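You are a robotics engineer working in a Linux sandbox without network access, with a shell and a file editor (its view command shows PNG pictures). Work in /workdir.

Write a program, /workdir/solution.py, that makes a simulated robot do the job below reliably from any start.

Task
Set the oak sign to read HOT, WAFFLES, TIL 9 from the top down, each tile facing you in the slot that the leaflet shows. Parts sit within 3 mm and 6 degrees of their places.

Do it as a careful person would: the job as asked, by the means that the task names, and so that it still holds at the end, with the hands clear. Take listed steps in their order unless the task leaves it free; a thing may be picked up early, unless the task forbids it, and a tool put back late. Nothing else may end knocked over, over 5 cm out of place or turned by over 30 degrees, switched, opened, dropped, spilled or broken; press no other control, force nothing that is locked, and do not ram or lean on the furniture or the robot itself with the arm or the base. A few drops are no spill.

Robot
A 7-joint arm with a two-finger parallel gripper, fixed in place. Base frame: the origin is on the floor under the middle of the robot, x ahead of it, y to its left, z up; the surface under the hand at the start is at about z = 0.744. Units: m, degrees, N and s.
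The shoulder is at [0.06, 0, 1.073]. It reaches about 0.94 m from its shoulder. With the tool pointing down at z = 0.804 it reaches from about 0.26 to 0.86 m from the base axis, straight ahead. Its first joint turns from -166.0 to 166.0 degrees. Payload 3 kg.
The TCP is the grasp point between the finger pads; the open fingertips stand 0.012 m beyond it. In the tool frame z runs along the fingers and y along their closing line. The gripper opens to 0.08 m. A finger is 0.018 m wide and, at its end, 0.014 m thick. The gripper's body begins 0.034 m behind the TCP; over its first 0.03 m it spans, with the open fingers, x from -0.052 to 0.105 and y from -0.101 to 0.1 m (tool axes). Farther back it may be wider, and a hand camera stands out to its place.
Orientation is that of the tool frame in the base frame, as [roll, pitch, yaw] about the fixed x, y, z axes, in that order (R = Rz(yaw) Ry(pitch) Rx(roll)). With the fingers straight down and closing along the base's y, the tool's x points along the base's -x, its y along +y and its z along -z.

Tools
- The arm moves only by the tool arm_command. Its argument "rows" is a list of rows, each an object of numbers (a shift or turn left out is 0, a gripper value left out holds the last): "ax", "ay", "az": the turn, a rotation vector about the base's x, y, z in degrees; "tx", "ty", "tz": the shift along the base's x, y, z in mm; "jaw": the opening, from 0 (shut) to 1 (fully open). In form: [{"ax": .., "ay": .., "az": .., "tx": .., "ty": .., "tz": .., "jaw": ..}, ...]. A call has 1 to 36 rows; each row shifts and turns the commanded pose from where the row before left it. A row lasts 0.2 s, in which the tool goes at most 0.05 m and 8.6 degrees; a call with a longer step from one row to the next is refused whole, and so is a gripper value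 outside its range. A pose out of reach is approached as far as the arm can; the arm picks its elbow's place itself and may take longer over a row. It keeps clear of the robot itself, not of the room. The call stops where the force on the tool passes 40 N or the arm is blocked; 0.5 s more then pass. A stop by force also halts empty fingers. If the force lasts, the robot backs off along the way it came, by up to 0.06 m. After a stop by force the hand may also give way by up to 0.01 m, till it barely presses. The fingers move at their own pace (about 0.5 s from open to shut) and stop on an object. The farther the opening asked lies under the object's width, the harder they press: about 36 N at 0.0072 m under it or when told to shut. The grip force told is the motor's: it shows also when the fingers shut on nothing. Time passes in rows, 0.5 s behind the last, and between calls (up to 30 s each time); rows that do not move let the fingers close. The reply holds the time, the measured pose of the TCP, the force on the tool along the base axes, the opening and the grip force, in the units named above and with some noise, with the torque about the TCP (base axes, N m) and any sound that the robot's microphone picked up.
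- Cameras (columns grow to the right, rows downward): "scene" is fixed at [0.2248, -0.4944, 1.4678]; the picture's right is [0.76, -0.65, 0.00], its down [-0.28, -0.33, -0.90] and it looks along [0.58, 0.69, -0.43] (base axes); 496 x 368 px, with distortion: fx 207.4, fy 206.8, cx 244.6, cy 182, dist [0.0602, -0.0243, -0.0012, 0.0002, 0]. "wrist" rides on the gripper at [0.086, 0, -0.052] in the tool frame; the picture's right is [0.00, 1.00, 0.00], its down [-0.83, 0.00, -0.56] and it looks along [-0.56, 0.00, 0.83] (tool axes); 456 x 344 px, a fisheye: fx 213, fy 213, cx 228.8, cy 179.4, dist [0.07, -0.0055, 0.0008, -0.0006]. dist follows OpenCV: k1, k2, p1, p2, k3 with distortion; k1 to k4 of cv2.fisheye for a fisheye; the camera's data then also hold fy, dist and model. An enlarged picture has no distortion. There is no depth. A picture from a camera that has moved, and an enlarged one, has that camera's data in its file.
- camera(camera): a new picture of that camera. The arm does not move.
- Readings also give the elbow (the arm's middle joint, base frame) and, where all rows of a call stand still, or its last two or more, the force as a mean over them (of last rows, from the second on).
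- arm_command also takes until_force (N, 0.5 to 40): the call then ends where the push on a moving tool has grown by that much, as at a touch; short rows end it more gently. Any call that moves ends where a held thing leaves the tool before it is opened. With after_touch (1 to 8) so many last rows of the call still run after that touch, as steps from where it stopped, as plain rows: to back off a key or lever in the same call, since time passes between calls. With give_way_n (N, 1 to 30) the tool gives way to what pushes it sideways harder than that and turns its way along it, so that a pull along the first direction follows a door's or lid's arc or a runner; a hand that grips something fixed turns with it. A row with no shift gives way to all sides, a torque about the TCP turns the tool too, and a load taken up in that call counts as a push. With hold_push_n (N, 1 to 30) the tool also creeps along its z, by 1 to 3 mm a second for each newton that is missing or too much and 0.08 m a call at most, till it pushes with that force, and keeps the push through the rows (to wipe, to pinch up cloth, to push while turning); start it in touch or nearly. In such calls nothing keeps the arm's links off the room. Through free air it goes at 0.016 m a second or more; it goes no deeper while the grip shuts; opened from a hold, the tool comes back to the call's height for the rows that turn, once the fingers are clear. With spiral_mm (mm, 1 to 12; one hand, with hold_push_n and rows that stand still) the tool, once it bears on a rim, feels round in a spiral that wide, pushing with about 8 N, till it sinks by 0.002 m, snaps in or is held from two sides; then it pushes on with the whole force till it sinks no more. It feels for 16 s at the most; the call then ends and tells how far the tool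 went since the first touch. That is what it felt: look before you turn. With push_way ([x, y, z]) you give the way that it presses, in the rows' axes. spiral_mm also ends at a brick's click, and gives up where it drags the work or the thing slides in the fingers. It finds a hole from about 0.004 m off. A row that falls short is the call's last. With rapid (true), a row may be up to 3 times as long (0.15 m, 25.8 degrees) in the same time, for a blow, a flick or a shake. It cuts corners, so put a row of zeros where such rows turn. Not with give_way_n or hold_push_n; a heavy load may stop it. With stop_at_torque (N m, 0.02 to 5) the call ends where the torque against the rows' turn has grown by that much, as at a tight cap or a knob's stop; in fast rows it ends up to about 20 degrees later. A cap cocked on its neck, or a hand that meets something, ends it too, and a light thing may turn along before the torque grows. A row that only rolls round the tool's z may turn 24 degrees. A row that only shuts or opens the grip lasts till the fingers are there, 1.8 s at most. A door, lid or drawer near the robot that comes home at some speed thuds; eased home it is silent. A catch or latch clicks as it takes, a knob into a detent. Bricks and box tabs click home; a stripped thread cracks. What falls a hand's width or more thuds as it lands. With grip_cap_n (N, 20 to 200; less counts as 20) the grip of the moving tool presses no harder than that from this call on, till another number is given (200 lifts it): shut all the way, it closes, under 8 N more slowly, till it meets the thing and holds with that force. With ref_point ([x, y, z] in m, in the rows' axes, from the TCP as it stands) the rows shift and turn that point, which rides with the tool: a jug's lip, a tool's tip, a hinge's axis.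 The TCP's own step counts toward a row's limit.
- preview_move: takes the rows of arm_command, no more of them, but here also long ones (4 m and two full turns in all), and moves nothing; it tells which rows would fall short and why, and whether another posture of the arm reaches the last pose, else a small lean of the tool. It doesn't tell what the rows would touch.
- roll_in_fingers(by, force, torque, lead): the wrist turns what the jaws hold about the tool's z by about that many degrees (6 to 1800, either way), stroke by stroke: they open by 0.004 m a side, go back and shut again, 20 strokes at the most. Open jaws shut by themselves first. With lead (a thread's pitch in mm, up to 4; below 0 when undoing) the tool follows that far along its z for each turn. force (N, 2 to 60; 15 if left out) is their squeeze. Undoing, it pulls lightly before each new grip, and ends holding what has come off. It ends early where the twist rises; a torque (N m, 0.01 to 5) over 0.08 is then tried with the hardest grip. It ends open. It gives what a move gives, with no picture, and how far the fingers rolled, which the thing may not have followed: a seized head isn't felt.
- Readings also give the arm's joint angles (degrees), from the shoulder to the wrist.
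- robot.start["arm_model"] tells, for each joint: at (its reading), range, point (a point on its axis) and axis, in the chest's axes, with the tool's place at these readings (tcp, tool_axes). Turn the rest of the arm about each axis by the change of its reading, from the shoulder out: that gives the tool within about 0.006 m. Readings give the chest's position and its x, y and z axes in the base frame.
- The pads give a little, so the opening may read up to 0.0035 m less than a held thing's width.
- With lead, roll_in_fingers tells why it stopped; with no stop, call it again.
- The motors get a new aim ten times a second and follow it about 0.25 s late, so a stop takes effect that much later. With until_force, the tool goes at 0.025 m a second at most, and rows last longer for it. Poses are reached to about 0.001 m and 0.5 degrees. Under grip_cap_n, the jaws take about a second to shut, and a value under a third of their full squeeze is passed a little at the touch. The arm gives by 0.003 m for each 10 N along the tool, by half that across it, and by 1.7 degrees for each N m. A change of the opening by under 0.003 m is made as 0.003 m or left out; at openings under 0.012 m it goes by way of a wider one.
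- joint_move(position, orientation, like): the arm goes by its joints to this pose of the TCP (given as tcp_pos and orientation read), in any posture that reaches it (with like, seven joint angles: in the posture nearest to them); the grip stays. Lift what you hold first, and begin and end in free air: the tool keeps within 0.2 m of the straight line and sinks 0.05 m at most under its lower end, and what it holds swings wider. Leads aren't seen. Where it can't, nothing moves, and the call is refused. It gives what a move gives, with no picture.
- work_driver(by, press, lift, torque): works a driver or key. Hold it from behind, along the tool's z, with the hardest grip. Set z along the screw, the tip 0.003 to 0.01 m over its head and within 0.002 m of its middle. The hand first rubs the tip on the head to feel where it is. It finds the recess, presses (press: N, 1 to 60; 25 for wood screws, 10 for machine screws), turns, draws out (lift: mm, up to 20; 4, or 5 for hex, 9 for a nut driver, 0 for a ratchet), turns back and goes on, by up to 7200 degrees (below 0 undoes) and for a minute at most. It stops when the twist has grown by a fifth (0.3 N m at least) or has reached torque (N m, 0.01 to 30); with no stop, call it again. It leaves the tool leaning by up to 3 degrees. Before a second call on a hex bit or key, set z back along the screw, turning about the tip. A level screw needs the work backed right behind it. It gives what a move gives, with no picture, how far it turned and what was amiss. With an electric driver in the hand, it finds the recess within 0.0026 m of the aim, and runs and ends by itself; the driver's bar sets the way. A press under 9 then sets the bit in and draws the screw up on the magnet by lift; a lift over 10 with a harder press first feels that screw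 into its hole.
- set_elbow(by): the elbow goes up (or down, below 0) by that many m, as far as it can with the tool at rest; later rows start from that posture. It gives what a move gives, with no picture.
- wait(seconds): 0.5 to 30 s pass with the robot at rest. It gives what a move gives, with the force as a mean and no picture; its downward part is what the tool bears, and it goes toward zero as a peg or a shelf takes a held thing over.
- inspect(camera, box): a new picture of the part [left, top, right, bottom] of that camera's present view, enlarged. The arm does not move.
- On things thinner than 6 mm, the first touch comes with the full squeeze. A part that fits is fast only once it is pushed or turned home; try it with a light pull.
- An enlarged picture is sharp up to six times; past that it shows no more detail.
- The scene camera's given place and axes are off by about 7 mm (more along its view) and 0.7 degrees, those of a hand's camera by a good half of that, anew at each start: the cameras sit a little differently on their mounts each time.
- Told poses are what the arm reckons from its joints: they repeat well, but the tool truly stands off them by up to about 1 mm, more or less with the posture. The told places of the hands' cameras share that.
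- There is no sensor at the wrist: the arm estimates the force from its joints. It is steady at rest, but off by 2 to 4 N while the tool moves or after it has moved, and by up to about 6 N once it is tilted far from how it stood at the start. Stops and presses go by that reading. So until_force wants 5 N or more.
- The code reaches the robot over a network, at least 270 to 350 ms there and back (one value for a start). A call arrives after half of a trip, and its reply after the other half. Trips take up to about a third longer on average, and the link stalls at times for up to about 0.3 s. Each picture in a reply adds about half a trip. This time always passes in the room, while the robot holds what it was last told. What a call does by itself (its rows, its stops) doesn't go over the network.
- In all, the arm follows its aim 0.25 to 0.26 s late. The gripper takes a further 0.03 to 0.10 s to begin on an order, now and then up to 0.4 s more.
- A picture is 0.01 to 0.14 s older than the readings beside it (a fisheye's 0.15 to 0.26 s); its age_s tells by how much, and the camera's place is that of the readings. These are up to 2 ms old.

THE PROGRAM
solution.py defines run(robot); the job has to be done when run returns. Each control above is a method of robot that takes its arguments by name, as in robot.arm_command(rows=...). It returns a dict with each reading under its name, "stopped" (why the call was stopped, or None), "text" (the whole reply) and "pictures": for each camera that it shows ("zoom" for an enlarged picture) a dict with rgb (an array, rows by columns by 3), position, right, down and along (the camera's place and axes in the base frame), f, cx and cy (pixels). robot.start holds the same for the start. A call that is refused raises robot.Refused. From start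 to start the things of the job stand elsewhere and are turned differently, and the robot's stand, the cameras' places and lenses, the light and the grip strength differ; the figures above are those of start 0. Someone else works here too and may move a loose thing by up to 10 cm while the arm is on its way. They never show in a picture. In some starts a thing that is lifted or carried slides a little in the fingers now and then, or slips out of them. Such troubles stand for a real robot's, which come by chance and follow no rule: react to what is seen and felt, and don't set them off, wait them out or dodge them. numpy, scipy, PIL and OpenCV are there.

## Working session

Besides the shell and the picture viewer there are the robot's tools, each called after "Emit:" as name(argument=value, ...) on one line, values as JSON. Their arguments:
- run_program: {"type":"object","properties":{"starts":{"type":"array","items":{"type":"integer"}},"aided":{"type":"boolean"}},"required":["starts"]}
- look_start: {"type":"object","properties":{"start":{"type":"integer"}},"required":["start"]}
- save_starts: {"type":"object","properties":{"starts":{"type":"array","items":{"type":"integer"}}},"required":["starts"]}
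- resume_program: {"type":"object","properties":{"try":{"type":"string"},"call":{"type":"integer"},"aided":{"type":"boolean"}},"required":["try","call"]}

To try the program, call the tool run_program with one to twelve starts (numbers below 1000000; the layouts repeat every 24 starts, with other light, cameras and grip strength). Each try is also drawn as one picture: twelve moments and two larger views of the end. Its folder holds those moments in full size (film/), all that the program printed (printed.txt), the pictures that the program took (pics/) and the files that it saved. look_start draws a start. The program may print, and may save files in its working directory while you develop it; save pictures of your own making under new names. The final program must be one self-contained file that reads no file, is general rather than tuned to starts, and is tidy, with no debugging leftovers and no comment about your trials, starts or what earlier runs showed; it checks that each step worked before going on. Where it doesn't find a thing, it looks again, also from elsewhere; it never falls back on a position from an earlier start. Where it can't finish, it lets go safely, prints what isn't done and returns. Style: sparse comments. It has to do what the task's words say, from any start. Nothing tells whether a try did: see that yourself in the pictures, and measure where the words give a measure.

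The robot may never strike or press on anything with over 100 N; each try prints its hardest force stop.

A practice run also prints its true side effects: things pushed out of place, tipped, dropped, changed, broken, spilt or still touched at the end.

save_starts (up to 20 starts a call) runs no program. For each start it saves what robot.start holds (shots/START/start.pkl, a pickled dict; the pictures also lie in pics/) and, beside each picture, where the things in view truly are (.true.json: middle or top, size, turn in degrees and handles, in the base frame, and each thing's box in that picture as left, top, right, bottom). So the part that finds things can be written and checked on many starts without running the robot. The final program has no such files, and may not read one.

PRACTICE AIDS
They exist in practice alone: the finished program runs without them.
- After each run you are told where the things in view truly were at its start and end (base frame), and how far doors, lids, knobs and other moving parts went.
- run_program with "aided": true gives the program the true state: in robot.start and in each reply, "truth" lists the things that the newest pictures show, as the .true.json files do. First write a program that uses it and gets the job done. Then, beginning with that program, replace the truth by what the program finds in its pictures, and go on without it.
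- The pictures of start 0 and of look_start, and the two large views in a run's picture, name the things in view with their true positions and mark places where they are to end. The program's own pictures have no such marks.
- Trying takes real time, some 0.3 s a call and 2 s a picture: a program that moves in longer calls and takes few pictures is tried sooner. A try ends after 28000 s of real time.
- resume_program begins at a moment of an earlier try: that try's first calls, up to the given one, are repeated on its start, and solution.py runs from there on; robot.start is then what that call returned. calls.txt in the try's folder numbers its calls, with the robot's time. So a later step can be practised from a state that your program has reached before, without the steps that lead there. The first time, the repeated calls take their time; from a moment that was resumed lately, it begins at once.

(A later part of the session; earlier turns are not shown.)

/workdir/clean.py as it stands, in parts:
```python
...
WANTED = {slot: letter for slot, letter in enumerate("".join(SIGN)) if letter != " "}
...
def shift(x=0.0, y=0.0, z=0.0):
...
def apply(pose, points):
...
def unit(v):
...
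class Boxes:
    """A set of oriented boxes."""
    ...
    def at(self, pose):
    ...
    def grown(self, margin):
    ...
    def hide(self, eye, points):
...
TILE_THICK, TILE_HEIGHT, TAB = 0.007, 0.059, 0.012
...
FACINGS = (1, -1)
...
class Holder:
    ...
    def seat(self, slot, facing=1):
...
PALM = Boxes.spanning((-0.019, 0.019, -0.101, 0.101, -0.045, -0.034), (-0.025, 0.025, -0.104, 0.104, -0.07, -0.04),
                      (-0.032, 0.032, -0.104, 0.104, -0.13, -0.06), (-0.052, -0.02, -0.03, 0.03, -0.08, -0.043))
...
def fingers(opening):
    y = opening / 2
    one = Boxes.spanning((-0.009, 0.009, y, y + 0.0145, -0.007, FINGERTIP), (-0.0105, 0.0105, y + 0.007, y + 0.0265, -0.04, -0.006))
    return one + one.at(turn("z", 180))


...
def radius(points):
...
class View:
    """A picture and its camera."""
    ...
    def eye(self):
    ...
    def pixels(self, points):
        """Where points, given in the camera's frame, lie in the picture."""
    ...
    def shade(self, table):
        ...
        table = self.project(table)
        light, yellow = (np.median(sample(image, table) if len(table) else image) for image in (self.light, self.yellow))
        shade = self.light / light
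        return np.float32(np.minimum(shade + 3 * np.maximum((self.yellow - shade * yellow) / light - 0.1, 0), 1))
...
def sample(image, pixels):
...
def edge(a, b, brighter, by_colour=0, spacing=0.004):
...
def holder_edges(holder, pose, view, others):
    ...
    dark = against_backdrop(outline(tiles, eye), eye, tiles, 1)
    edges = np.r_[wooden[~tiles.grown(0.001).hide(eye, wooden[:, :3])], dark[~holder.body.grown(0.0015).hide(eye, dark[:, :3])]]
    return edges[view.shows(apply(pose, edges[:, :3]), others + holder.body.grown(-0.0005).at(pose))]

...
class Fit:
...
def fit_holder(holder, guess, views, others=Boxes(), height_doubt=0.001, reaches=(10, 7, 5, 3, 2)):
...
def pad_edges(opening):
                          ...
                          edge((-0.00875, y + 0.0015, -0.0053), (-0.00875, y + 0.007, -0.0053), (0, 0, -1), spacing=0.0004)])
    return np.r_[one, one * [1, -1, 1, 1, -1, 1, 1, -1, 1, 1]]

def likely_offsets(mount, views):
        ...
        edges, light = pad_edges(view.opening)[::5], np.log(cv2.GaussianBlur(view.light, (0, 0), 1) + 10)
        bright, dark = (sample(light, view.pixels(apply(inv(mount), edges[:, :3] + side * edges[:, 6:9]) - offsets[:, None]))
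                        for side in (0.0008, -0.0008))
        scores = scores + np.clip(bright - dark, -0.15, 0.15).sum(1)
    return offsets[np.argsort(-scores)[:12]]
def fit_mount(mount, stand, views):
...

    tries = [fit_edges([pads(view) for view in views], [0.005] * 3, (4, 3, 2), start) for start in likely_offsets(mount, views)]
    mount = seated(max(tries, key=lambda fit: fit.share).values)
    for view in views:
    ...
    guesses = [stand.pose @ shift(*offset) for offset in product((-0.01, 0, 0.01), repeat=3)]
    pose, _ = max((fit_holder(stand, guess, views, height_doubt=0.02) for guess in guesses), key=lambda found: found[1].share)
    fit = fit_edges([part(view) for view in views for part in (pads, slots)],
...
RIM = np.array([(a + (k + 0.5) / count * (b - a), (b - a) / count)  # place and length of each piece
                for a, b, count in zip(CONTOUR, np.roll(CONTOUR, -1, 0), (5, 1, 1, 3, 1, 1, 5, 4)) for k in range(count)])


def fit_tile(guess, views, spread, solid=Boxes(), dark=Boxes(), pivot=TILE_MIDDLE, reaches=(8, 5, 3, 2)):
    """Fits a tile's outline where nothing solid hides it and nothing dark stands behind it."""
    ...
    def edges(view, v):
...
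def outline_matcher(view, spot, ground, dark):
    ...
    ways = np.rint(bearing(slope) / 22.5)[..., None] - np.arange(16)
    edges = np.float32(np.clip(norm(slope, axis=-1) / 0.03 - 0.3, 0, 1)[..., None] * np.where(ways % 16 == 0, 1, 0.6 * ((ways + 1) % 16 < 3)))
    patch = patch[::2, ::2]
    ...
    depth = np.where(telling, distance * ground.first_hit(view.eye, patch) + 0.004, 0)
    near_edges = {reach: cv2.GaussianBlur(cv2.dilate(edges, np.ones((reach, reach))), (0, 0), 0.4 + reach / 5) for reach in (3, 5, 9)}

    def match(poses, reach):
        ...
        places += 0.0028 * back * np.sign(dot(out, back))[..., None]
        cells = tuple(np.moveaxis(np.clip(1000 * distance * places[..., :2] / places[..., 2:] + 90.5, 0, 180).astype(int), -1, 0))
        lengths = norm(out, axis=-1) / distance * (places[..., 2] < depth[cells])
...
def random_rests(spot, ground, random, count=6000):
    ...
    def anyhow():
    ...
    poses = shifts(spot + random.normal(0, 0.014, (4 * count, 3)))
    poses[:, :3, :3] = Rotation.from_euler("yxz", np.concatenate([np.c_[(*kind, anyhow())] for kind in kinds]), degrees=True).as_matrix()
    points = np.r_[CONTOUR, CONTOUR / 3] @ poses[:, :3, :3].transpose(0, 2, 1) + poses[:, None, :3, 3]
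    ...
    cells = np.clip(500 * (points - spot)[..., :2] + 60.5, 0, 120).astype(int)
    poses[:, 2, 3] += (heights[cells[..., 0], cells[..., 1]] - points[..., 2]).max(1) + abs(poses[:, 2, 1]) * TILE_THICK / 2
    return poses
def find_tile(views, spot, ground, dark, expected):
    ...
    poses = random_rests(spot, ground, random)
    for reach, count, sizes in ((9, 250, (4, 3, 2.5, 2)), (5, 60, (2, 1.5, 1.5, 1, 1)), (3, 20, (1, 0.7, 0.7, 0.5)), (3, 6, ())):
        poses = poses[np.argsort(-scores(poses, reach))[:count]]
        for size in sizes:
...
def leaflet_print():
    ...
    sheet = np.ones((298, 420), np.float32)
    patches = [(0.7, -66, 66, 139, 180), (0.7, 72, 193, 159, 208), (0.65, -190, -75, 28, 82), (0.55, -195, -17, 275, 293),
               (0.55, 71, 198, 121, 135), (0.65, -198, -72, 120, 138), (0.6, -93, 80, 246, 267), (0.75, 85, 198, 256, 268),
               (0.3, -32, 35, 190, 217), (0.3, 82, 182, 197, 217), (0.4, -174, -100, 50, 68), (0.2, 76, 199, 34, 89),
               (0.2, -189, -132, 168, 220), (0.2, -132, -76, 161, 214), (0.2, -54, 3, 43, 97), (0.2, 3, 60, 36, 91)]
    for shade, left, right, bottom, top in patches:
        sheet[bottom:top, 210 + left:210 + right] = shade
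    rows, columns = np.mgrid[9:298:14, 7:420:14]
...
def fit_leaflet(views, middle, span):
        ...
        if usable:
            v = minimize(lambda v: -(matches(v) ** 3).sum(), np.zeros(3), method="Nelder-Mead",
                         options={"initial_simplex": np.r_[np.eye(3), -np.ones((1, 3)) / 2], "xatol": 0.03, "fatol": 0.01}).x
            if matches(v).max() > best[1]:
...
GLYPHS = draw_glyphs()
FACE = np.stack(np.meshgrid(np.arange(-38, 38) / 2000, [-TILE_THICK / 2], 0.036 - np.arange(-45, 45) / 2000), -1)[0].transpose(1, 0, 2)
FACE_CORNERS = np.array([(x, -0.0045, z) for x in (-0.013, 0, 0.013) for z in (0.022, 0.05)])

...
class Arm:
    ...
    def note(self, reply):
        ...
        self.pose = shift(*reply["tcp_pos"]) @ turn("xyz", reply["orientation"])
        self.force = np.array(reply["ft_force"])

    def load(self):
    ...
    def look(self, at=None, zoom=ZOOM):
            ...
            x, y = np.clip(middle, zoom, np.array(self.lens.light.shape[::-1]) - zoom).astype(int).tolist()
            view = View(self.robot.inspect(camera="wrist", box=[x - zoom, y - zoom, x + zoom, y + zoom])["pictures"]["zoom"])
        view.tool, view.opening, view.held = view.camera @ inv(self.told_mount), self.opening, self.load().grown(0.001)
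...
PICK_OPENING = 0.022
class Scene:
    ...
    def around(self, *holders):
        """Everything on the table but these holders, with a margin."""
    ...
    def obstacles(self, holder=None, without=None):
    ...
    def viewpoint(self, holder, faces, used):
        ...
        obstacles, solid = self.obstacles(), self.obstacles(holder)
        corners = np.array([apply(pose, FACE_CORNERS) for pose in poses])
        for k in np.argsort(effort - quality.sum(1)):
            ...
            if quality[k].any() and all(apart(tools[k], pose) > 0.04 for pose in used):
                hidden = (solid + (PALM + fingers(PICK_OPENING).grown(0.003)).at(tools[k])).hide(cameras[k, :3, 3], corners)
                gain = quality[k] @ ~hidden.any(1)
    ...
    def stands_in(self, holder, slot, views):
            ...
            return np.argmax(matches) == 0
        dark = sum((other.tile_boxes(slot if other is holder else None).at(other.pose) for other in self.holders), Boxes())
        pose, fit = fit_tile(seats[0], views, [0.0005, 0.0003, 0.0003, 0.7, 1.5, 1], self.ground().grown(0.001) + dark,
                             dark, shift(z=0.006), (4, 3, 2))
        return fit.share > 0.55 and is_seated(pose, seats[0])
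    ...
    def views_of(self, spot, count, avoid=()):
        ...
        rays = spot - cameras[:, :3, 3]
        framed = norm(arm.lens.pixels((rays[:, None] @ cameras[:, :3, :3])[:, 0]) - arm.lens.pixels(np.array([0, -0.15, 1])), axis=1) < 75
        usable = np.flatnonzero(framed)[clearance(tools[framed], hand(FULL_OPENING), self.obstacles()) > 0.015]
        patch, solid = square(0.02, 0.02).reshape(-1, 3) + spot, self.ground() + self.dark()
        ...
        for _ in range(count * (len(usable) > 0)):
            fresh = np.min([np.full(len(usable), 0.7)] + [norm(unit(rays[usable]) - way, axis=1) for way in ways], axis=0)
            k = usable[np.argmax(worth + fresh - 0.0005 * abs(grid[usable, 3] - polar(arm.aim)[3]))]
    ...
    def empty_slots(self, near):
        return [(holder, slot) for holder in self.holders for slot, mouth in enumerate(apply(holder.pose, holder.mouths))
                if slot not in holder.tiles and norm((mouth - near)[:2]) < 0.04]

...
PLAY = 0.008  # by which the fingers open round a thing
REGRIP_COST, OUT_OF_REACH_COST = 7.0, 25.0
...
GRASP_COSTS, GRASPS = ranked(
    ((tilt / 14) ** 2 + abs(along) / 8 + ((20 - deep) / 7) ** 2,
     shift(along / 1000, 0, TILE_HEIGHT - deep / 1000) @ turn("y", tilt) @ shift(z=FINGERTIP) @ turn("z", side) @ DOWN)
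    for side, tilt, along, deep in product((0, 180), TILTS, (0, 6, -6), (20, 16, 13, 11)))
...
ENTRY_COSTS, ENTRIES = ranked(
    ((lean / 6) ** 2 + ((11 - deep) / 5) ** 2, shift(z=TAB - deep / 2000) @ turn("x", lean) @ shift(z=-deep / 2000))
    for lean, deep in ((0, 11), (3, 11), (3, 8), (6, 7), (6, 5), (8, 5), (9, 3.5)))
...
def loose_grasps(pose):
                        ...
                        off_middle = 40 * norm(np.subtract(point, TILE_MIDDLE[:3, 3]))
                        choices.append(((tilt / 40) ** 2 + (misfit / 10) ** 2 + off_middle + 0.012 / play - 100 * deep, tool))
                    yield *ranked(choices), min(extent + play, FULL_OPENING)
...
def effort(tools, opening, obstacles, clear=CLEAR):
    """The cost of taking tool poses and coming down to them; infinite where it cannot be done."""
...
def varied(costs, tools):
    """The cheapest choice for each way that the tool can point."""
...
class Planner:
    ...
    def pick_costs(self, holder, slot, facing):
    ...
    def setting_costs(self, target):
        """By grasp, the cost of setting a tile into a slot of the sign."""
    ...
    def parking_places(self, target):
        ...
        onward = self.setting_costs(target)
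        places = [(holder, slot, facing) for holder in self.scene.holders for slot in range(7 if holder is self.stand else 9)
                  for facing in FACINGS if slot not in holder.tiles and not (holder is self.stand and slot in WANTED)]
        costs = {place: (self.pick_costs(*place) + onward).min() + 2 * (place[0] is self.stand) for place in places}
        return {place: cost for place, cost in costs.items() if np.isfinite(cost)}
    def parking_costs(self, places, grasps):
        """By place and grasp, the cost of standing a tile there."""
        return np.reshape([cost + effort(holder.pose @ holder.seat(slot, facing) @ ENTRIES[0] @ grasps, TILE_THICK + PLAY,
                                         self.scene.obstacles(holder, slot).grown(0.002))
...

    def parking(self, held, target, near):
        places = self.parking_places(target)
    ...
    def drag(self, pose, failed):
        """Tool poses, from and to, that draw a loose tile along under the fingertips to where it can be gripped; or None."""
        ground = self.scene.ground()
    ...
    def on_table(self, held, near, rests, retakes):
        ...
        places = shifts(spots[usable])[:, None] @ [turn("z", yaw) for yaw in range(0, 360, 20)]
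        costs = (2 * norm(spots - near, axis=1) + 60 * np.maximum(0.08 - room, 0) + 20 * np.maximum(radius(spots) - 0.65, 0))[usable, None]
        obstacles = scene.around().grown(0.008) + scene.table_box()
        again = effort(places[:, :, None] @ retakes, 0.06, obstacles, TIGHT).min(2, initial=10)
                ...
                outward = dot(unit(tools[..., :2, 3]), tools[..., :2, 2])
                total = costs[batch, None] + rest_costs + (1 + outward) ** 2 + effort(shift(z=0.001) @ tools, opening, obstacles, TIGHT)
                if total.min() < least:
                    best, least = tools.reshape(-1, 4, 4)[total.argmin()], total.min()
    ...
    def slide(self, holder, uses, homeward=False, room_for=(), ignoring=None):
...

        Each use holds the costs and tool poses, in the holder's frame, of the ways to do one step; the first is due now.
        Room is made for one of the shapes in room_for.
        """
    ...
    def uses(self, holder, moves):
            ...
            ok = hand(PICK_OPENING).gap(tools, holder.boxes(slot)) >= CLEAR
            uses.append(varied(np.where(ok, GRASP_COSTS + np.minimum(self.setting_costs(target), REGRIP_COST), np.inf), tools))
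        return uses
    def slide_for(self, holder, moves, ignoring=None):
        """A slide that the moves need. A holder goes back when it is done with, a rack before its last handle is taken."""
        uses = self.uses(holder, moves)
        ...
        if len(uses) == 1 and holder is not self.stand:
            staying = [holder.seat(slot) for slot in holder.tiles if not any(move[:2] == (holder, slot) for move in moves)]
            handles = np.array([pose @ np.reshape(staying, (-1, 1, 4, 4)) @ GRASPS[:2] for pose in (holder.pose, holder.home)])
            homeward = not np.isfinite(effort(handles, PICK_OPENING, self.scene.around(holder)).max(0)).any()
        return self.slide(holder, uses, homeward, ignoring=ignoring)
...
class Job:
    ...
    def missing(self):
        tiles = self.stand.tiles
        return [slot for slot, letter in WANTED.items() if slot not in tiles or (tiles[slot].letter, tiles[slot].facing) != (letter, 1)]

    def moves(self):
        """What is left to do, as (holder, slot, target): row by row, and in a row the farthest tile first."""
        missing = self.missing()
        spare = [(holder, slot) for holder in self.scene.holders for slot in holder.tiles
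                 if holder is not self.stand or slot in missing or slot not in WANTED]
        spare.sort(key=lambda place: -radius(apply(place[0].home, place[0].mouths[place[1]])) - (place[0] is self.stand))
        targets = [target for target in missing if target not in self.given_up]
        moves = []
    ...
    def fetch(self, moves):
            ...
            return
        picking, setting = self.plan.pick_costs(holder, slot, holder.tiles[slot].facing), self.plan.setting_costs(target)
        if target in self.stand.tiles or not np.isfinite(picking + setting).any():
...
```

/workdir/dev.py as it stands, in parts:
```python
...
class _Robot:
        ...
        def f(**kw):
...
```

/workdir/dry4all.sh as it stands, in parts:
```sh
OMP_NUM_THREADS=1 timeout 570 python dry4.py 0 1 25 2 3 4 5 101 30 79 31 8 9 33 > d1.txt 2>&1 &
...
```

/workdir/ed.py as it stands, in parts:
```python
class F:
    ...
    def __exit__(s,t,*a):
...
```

```bash
cd /workdir && cat > e2.py <<'E'
from ed import F
with F('a') as f:
    f.sub("FINGERTIP), (-0.0105, 0.0105, y + 0.007","FINGERTIP),\n                         (-0.0105, 0.0105, y + 0.007")
with F('b') as f:
    f.sub("else image) for image in (self.light, self.yellow))","else image)\n                         for image in (self.light, self.yellow))")
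    f.sub("wooden[:, :3])], dark[~holder","wooden[:, :3])],\n                  dark[~holder")
    f.span("    y = opening / 2\n    one = np.concatenate([edge((0.00875","    return np.r_[one, one *",
"""    x, y, z = 0.00875, opening / 2, -0.0053
    lines = [((x, y + 0.002, 0.0098), (x, y + 0.007, 0.0098), (0, 0, 1)),
             ((x, y + 0.0095, -0.004), (x, y + 0.0095, 0.008), (0, 1, 0)),
             ((0.007, y + 0.0086, z), (-0.007, y + 0.0086, z), (0, 1, 0)),
             ((-x, y + 0.0015, z), (-x, y + 0.007, z), (0, 0, -1))]
    one = np.concatenate([edge(*line, spacing=0.0004) for line in lines])
""")
    f.span("        bright, dark = (sample(light, view.pixels(apply(inv(mount)","        scores = scores +",
"""        sides = (apply(inv(mount), edges[:, :3] + side * edges[:, 6:9]) for side in (0.0008, -0.0008))
        bright, dark = (sample(light, view.pixels(points - offsets[:, None])) for points in sides)
""")
    f.sub("(4, 3, 2), start) for start in likely_offsets","(4, 3, 2), start)\n             for start in likely_offsets")
    f.sub("    pose, _ = max((fit_holder(stand, guess, views, height_doubt=0.02) for guess in guesses), key=lambda found: found[1].share)",
          "    fits = (fit_holder(stand, guess, views, height_doubt=0.02) for guess in guesses)\n    pose, _ = max(fits, key=lambda found: found[1].share)")
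    f.sub("(5, 1, 1, 3, 1, 1, 5, 4)) for k in range(count)])","(5, 1, 1, 3, 1, 1, 5, 4))\n                for k in range(count)])")
    f.sub("    edges = np.float32(np.clip(norm(slope, axis=-1) / 0.03 - 0.3, 0, 1)[..., None] * np.where(ways % 16 == 0, 1, 0.6 * ((ways + 1) % 16 < 3)))",
          "    strength = np.clip(norm(slope, axis=-1, keepdims=True) / 0.03 - 0.3, 0, 1)\n    edges = np.float32(strength * np.where(ways % 16 == 0, 1, 0.6 * ((ways + 1) % 16 < 3)))")
    f.sub("0.4 + reach / 5) for reach in (3, 5, 9)}","0.4 + reach / 5)\n                  for reach in (3, 5, 9)}")
    f.sub("        cells = tuple(np.moveaxis(np.clip(1000 * distance * places[..., :2] / places[..., 2:] + 90.5, 0, 180).astype(int), -1, 0))",
          "        cells = np.clip(1000 * distance * places[..., :2] / places[..., 2:] + 90.5, 0, 180).astype(int)\n        cells = cells[..., 0], cells[..., 1]")
    f.sub('''    poses[:, :3, :3] = Rotation.from_euler("yxz", np.concatenate([np.c_[(*kind, anyhow())] for kind in kinds]), degrees=True).as_matrix()''',
          '''    angles = np.concatenate([np.c_[(*kind, anyhow())] for kind in kinds])\n    poses[:, :3, :3] = Rotation.from_euler("yxz", angles, degrees=True).as_matrix()''')
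    f.sub("    poses[:, 2, 3] += (heights[cells[..., 0], cells[..., 1]] - points[..., 2]).max(1) + abs(poses[:, 2, 1]) * TILE_THICK / 2",
          "    sunk = (heights[cells[..., 0], cells[..., 1]] - points[..., 2]).max(1)\n    poses[:, 2, 3] += sunk + abs(poses[:, 2, 1]) * TILE_THICK / 2")
    f.sub("(5, 60, (2, 1.5, 1.5, 1, 1)), (3, 20,","(5, 60, (2, 1.5, 1.5, 1, 1)),\n                                (3, 20,")
    f.span("    patches = [(0.7, -66","    for shade, left",
"""    patches = [(0.7, -66, 66, 139, 180), (0.7, 72, 193, 159, 208), (0.65, -190, -75, 28, 82),
               (0.55, -195, -17, 275, 293), (0.55, 71, 198, 121, 135), (0.65, -198, -72, 120, 138),
               (0.6, -93, 80, 246, 267), (0.75, 85, 198, 256, 268), (0.3, -32, 35, 190, 217),
               (0.3, 82, 182, 197, 217), (0.4, -174, -100, 50, 68), (0.2, 76, 199, 34, 89),
               (0.2, -189, -132, 168, 220), (0.2, -132, -76, 161, 214), (0.2, -54, 3, 43, 97), (0.2, 3, 60, 36, 91)]
""")
    f.sub("""            v = minimize(lambda v:""","""            simplex = np.r_[np.eye(3), -np.ones((1, 3)) / 2]\n            v = minimize(lambda v:""")
    f.sub('''"initial_simplex": np.r_[np.eye(3), -np.ones((1, 3)) / 2],''','''"initial_simplex": simplex,''')
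    f.span("FACE = np.stack(np.meshgrid","FACE_CORNERS","FACE = np.array([[(x / 2000, -TILE_THICK / 2, 0.036 - z / 2000) for x in range(-38, 38)] for z in range(-45, 45)])\n")
with F('c') as f:
    f.sub('''        self.force = np.array(reply["ft_force"])\n''','')
    f.sub('''            view = View(self.robot.inspect(camera="wrist", box=[x - zoom, y - zoom, x + zoom, y + zoom])["pictures"]["zoom"])''',
          '''            box = [x - zoom, y - zoom, x + zoom, y + zoom]\n            view = View(self.robot.inspect(camera="wrist", box=box)["pictures"]["zoom"])''')
with F('d') as f:
    f.sub("""                hidden = (solid + (PALM + fingers(PICK_OPENING).grown(0.003)).at(tools[k])).hide(cameras[k, :3, 3], corners)""",
          """                hidden = (solid + gripper.at(tools[k])).hide(cameras[k, :3, 3], corners)""")
    f.sub("""        corners = np.array([apply(pose, FACE_CORNERS)""","""        gripper = PALM + fingers(PICK_OPENING).grown(0.003)\n        corners = np.array([apply(pose, FACE_CORNERS)""")
    f.sub("""for other in self.holders), Boxes())
        pose, fit = fit_tile(seats""","""for other in self.holders),
                   Boxes())
        pose, fit = fit_tile(seats""")
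    f.span("        framed = norm(arm.lens","        usable = np.flat","""        pixels = arm.lens.pixels((rays[:, None] @ cameras[:, :3, :3])[:, 0])
        framed = norm(pixels - arm.lens.pixels(np.array([0, -0.15, 1])), axis=1) < 75
""")
    f.sub("fresh = np.min([np.full(len(usable), 0.7)] + [norm(unit(rays[usable]) - way, axis=1) for way in ways], axis=0)",
          "fresh = norm(unit(rays[usable]) - np.reshape(ways, (-1, 1, 3)), axis=2).min(0, initial=0.7)")
    f.sub("        return [(holder, slot) for holder in self.holders for slot, mouth in enumerate(","        return [(holder, slot) for holder in self.holders\n                for slot, mouth in enumerate(")
with F('e') as f:
    f.sub("""                        choices.append(((tilt / 40) ** 2 + (misfit / 10) ** 2 + off_middle + 0.012 / play - 100 * deep, tool))""",
          """                        cost = (tilt / 40) ** 2 + (misfit / 10) ** 2 + off_middle + 0.012 / play - 100 * deep\n                        choices.append((cost, tool))""")
    f.span("        places = [(holder, slot, facing) for holder","        costs = {place:","""        slots = [(self.stand, slot) for slot in range(7) if slot not in WANTED] + [*product(self.scene.racks, range(9))]
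        places = [(holder, slot, facing) for holder, slot in slots if slot not in holder.tiles for facing in FACINGS]
""")
    f.span("        return np.reshape([cost + effort(holder.pose","    def parking(self","""        costs = np.zeros((len(places), len(grasps)))
        for row, ((holder, slot, facing), cost) in zip(costs, places.items()):
            tools = holder.pose @ holder.seat(slot, facing) @ ENTRIES[0] @ grasps
            row += cost + effort(tools, TILE_THICK + PLAY, self.scene.obstacles(holder, slot).grown(0.002))
        return costs

""")
    f.sub("Tool poses, from and to, that draw a loose tile along under the fingertips to where it can be gripped; or None.","Tool poses, from and to, that draw a loose tile under the fingertips to where it can be gripped; or None.")
    f.span("        costs = (2 * norm(spots - near","        obstacles = scene.around().grown(0.008)","""        cramped, far_out = np.maximum(0.08 - room, 0), np.maximum(radius(spots) - 0.65, 0)
        costs = (2 * norm(spots - near, axis=1) + 60 * cramped + 20 * far_out)[usable, None]
""")
    f.sub("(1 + outward) ** 2 + effort(shift(z=0.001)","(1 + outward) ** 2\n                total += effort(shift(z=0.001)")
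    f.sub("""of the ways to do one step; the first is due now.
        Room is made""","""of the ways to do one step;
        the first is due now. Room is made""")
    f.sub("""            uses.append(varied(np.where(ok, GRASP_COSTS + np.minimum(self.setting_costs(target), REGRIP_COST), np.inf), tools))""",
          """            costs = GRASP_COSTS + np.minimum(self.setting_costs(target), REGRIP_COST)\n            uses.append(varied(np.where(ok, costs, np.inf), tools))""")
    f.sub("A holder goes back when it is done with, a rack before its last handle is taken.","A holder goes back once done with, a rack before its last handle is taken.")
    f.span("            staying = [holder.seat(slot)","            homeward = not np.isfinite","""            leaving = [slot for source, slot, _ in moves if source is holder]
            staying = np.reshape([holder.seat(slot) for slot in holder.tiles if slot not in leaving], (-1, 1, 4, 4))
            handles = np.array([pose @ staying @ GRASPS[:2] for pose in (holder.pose, holder.home)])
""")
with F('f') as f:
    f.span("        tiles = self.stand.tiles\n        return [slot","    def moves","""        shown = {slot: tile.letter for slot, tile in self.stand.tiles.items() if tile.facing == 1}
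        return [slot for slot, letter in WANTED.items() if shown.get(slot) != letter]

""")
    f.span("        spare = [(holder, slot) for holder","        targets = [","""        reaches = {(holder, slot): radius(apply(holder.home, holder.mouths[slot])) + (holder is self.stand)
                   for holder in self.scene.holders for slot in holder.tiles
                   if holder is not self.stand or slot in missing or slot not in WANTED}
        spare = sorted(reaches, key=reaches.get, reverse=True)
""")
    f.sub("        picking, setting = self.plan.pick_costs(holder, slot, holder.tiles[slot].facing), self.plan.setting_costs(target)",
          "        picking = self.plan.pick_costs(holder, slot, holder.tiles[slot].facing)\n        setting = self.plan.setting_costs(target)")
E
cp clean.py clean_prev.py; python e2.py && python build.py && awk 'length>120 {print FILENAME":"FNR":"$0}' src/*.py; python - <<'E'
import clean as a, clean_prev as b, numpy as np
print(np.allclose(a.FACE,b.FACE),a.pad_edges(.05).shape,b.pad_edges(.05).shape,np.allclose(a.pad_edges(.05),b.pad_edges(.05)))
E
grep -n "\.force" dev.py dry.py extra_drop.py; AZ=0 bash dry4all.sh | cut -c1-230
```

```text
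2149 lines
True (180, 10) (180, 10) True
0 [1:120/0] H T O L F A E W F S L [1:121/0] I 9 T | missing [] off [(0, 0), (0, 0), (0, 0)] 381s cpu 14
1 H O T A E F S F W L I L T 9 | missing [] off [(0, 0), (0, 0), (0, 0)] 288s cpu 8
25 H O T A E F F L S W I L T 9 | missing [] off [(0, 0), (0, 0), (0, 0)] 287s cpu 8
2 [1:128/0] H T O L F A E F W S L [1:129/0] I 9 T | missing [] off [(0, 0), (0, 0), (0, 0)] 395s cpu 11
3 [S:54/0] [2:54/21] T H O L W F A S E F 9 T L I [2:55/-21] [S:56/0] | missing [] off [(2, 0), (0, 0), (0, 0)] 365s cpu 15
4 [S:61/0] O [1:109/0] H T A E F F L S W L I T 9 [1:110/-0] [S:64/0] | missing [] off [(2, 0), (0, 0), (0, 0)] 350s cpu 14
5 [1:109/0] H O T A E F F S L W I L T 9 [1:110/-0] | missing [] off [(0, 0), (0, 0), (0, 0)] 347s cpu 10
101 [S:103/0] [2:101/0] T O H W S L F A E F 9 T L I [2:101/0] [S:106/-0] | missing [] off [(2, 0), (0, 0), (0, 0)] 387s cpu 17
30 [S:65/0] [2:117/0] T [1:75/0] H O L W F S A E F [2:47/-21] 9 L [2:132/21] T [1:76/0] I [S:67/0] | missing [] off [(2, 0), (0, 0), (11, 0)] 430s cpu 19
79 [S:109/9] [1:175/0] [1:42/0] H O T A F L E F S W L [1:189/0] [1:35/0] I-23 (park rack0) I 9 T [S:112/-9] | missing [] off [(2, 0), (0, 0), (0, 0)] 445s cpu 22
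31 H O T A E F S+16 F W L I L T 9 | missing [] off [(0, 0), (0, 0), (0, 0)] 310s cpu 9
8 [1:87/0] H T O L F A E F W S L [1:88/-0] I 9 T | missing [] off [(0, 0), (0, 0), (0, 0)] 348s cpu 12
9 O H T A E F F S L W I L T 9 | missing [] off [(0, 0), (0, 0), (0, 0)] 317s cpu 9
33 [S:87/0] [1:75/0] H T O L F W A S E F L 9 I T [1:76/0] [S:90/-0] | missing [] off [(2, 0), (0, 0), (0, 0)] 419s cpu 14
57 [1:54/0] H O T A E F F L S W I L T 9 [1:55/-0] | missing [] off [(0, 0), (0, 0), (0, 0)] 346s cpu 14
10 T H O L W F A S+16 E F 9 L T I | missing [] off [(0, 0), (0, 0), (0, 0)] 404s cpu 8
11 [1:81/0] H [2:30/0] T O L W F S F A E L 9 [1:81/0] I T [2:31/-0] | missing [] off [(0, 0), (0, 0), (0, 0)] 413s cpu 12
12 [S:49/-18] [2:30/-21] T H O L F W A E S F 9 L T I [2:30/21] [S:51/19] | missing [] off [(1, 0), (0, 0), (0, 0)] 361s cpu 12
13 O T H S F E W A F L T I 9 L | missing [] off [(0, 0), (0, 0), (0, 0)] 297s cpu 10
38 [S:85/0] [1:81/0] H T O L F A W E F S L 9 [1:81/0] I T [S:87/-0] | missing [] off [(2, 0), (0, 0), (0, 0)] 369s cpu 16
39 T H O W-16 L S F F E A 9 L T I | missing [] off [(0, 0), (0, 0), (0, 0)] 356s cpu 8
16 [S:48/-27] [2:62/-21] T [1:47/0] H O L W S+23 F F E A 9 L [2:62/21] T [1:48/0] I [S:50/28] | missing [] off [(1, 0), (0, 0), (0, 0)] 422s cpu 15
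41 [S:65/0] [2:75/0] T [1:67/0] H O L F W A S E F 9 L T I [2:76/0] [1:68/0] [S:67/-0] | missing [] off [(2, 0), (0, 0), (0, 0)] 407s cpu 15
18 [S:24/-27] [2:91/0] T [1:81/0] H O L F W A S+23 E F 9 L T I [2:92/0] [1:81/0] [S:25/28] | missing [] off [(1, -1), (0, 0), (0, 0)] 433s cpu 13
19 [1:85/0] H [2:47/0] T O L F W-16 A E F S L 9 [1:86/0] I T [2:48/0] | missing [] off [(0, 0), (0, 0), (0, 0)] 379s cpu 14
20 T H O L F W A S E F 9 L T I | missing [] off [(0, 0), (0, 0), (0, 0)] 336s cpu 9
21 [1:90/0] H O T A F E L F S W L I T 9 [1:91/-0] | missing [] off [(0, 0), (0, 0), (0, 0)] 322s cpu 11
46 [S:80/-0] T H O-23 L W F S A E F 9 L T I [S:83/-0] | missing [] off [(2, 0), (0, 0), (0, 0)] 487s cpu 14
23 [S:85/0] H T O L F W A S E F L 9 I T [S:87/-0] | missing [] off [(2, 0), (0, 0), (0, 0)] 390s cpu 11
```

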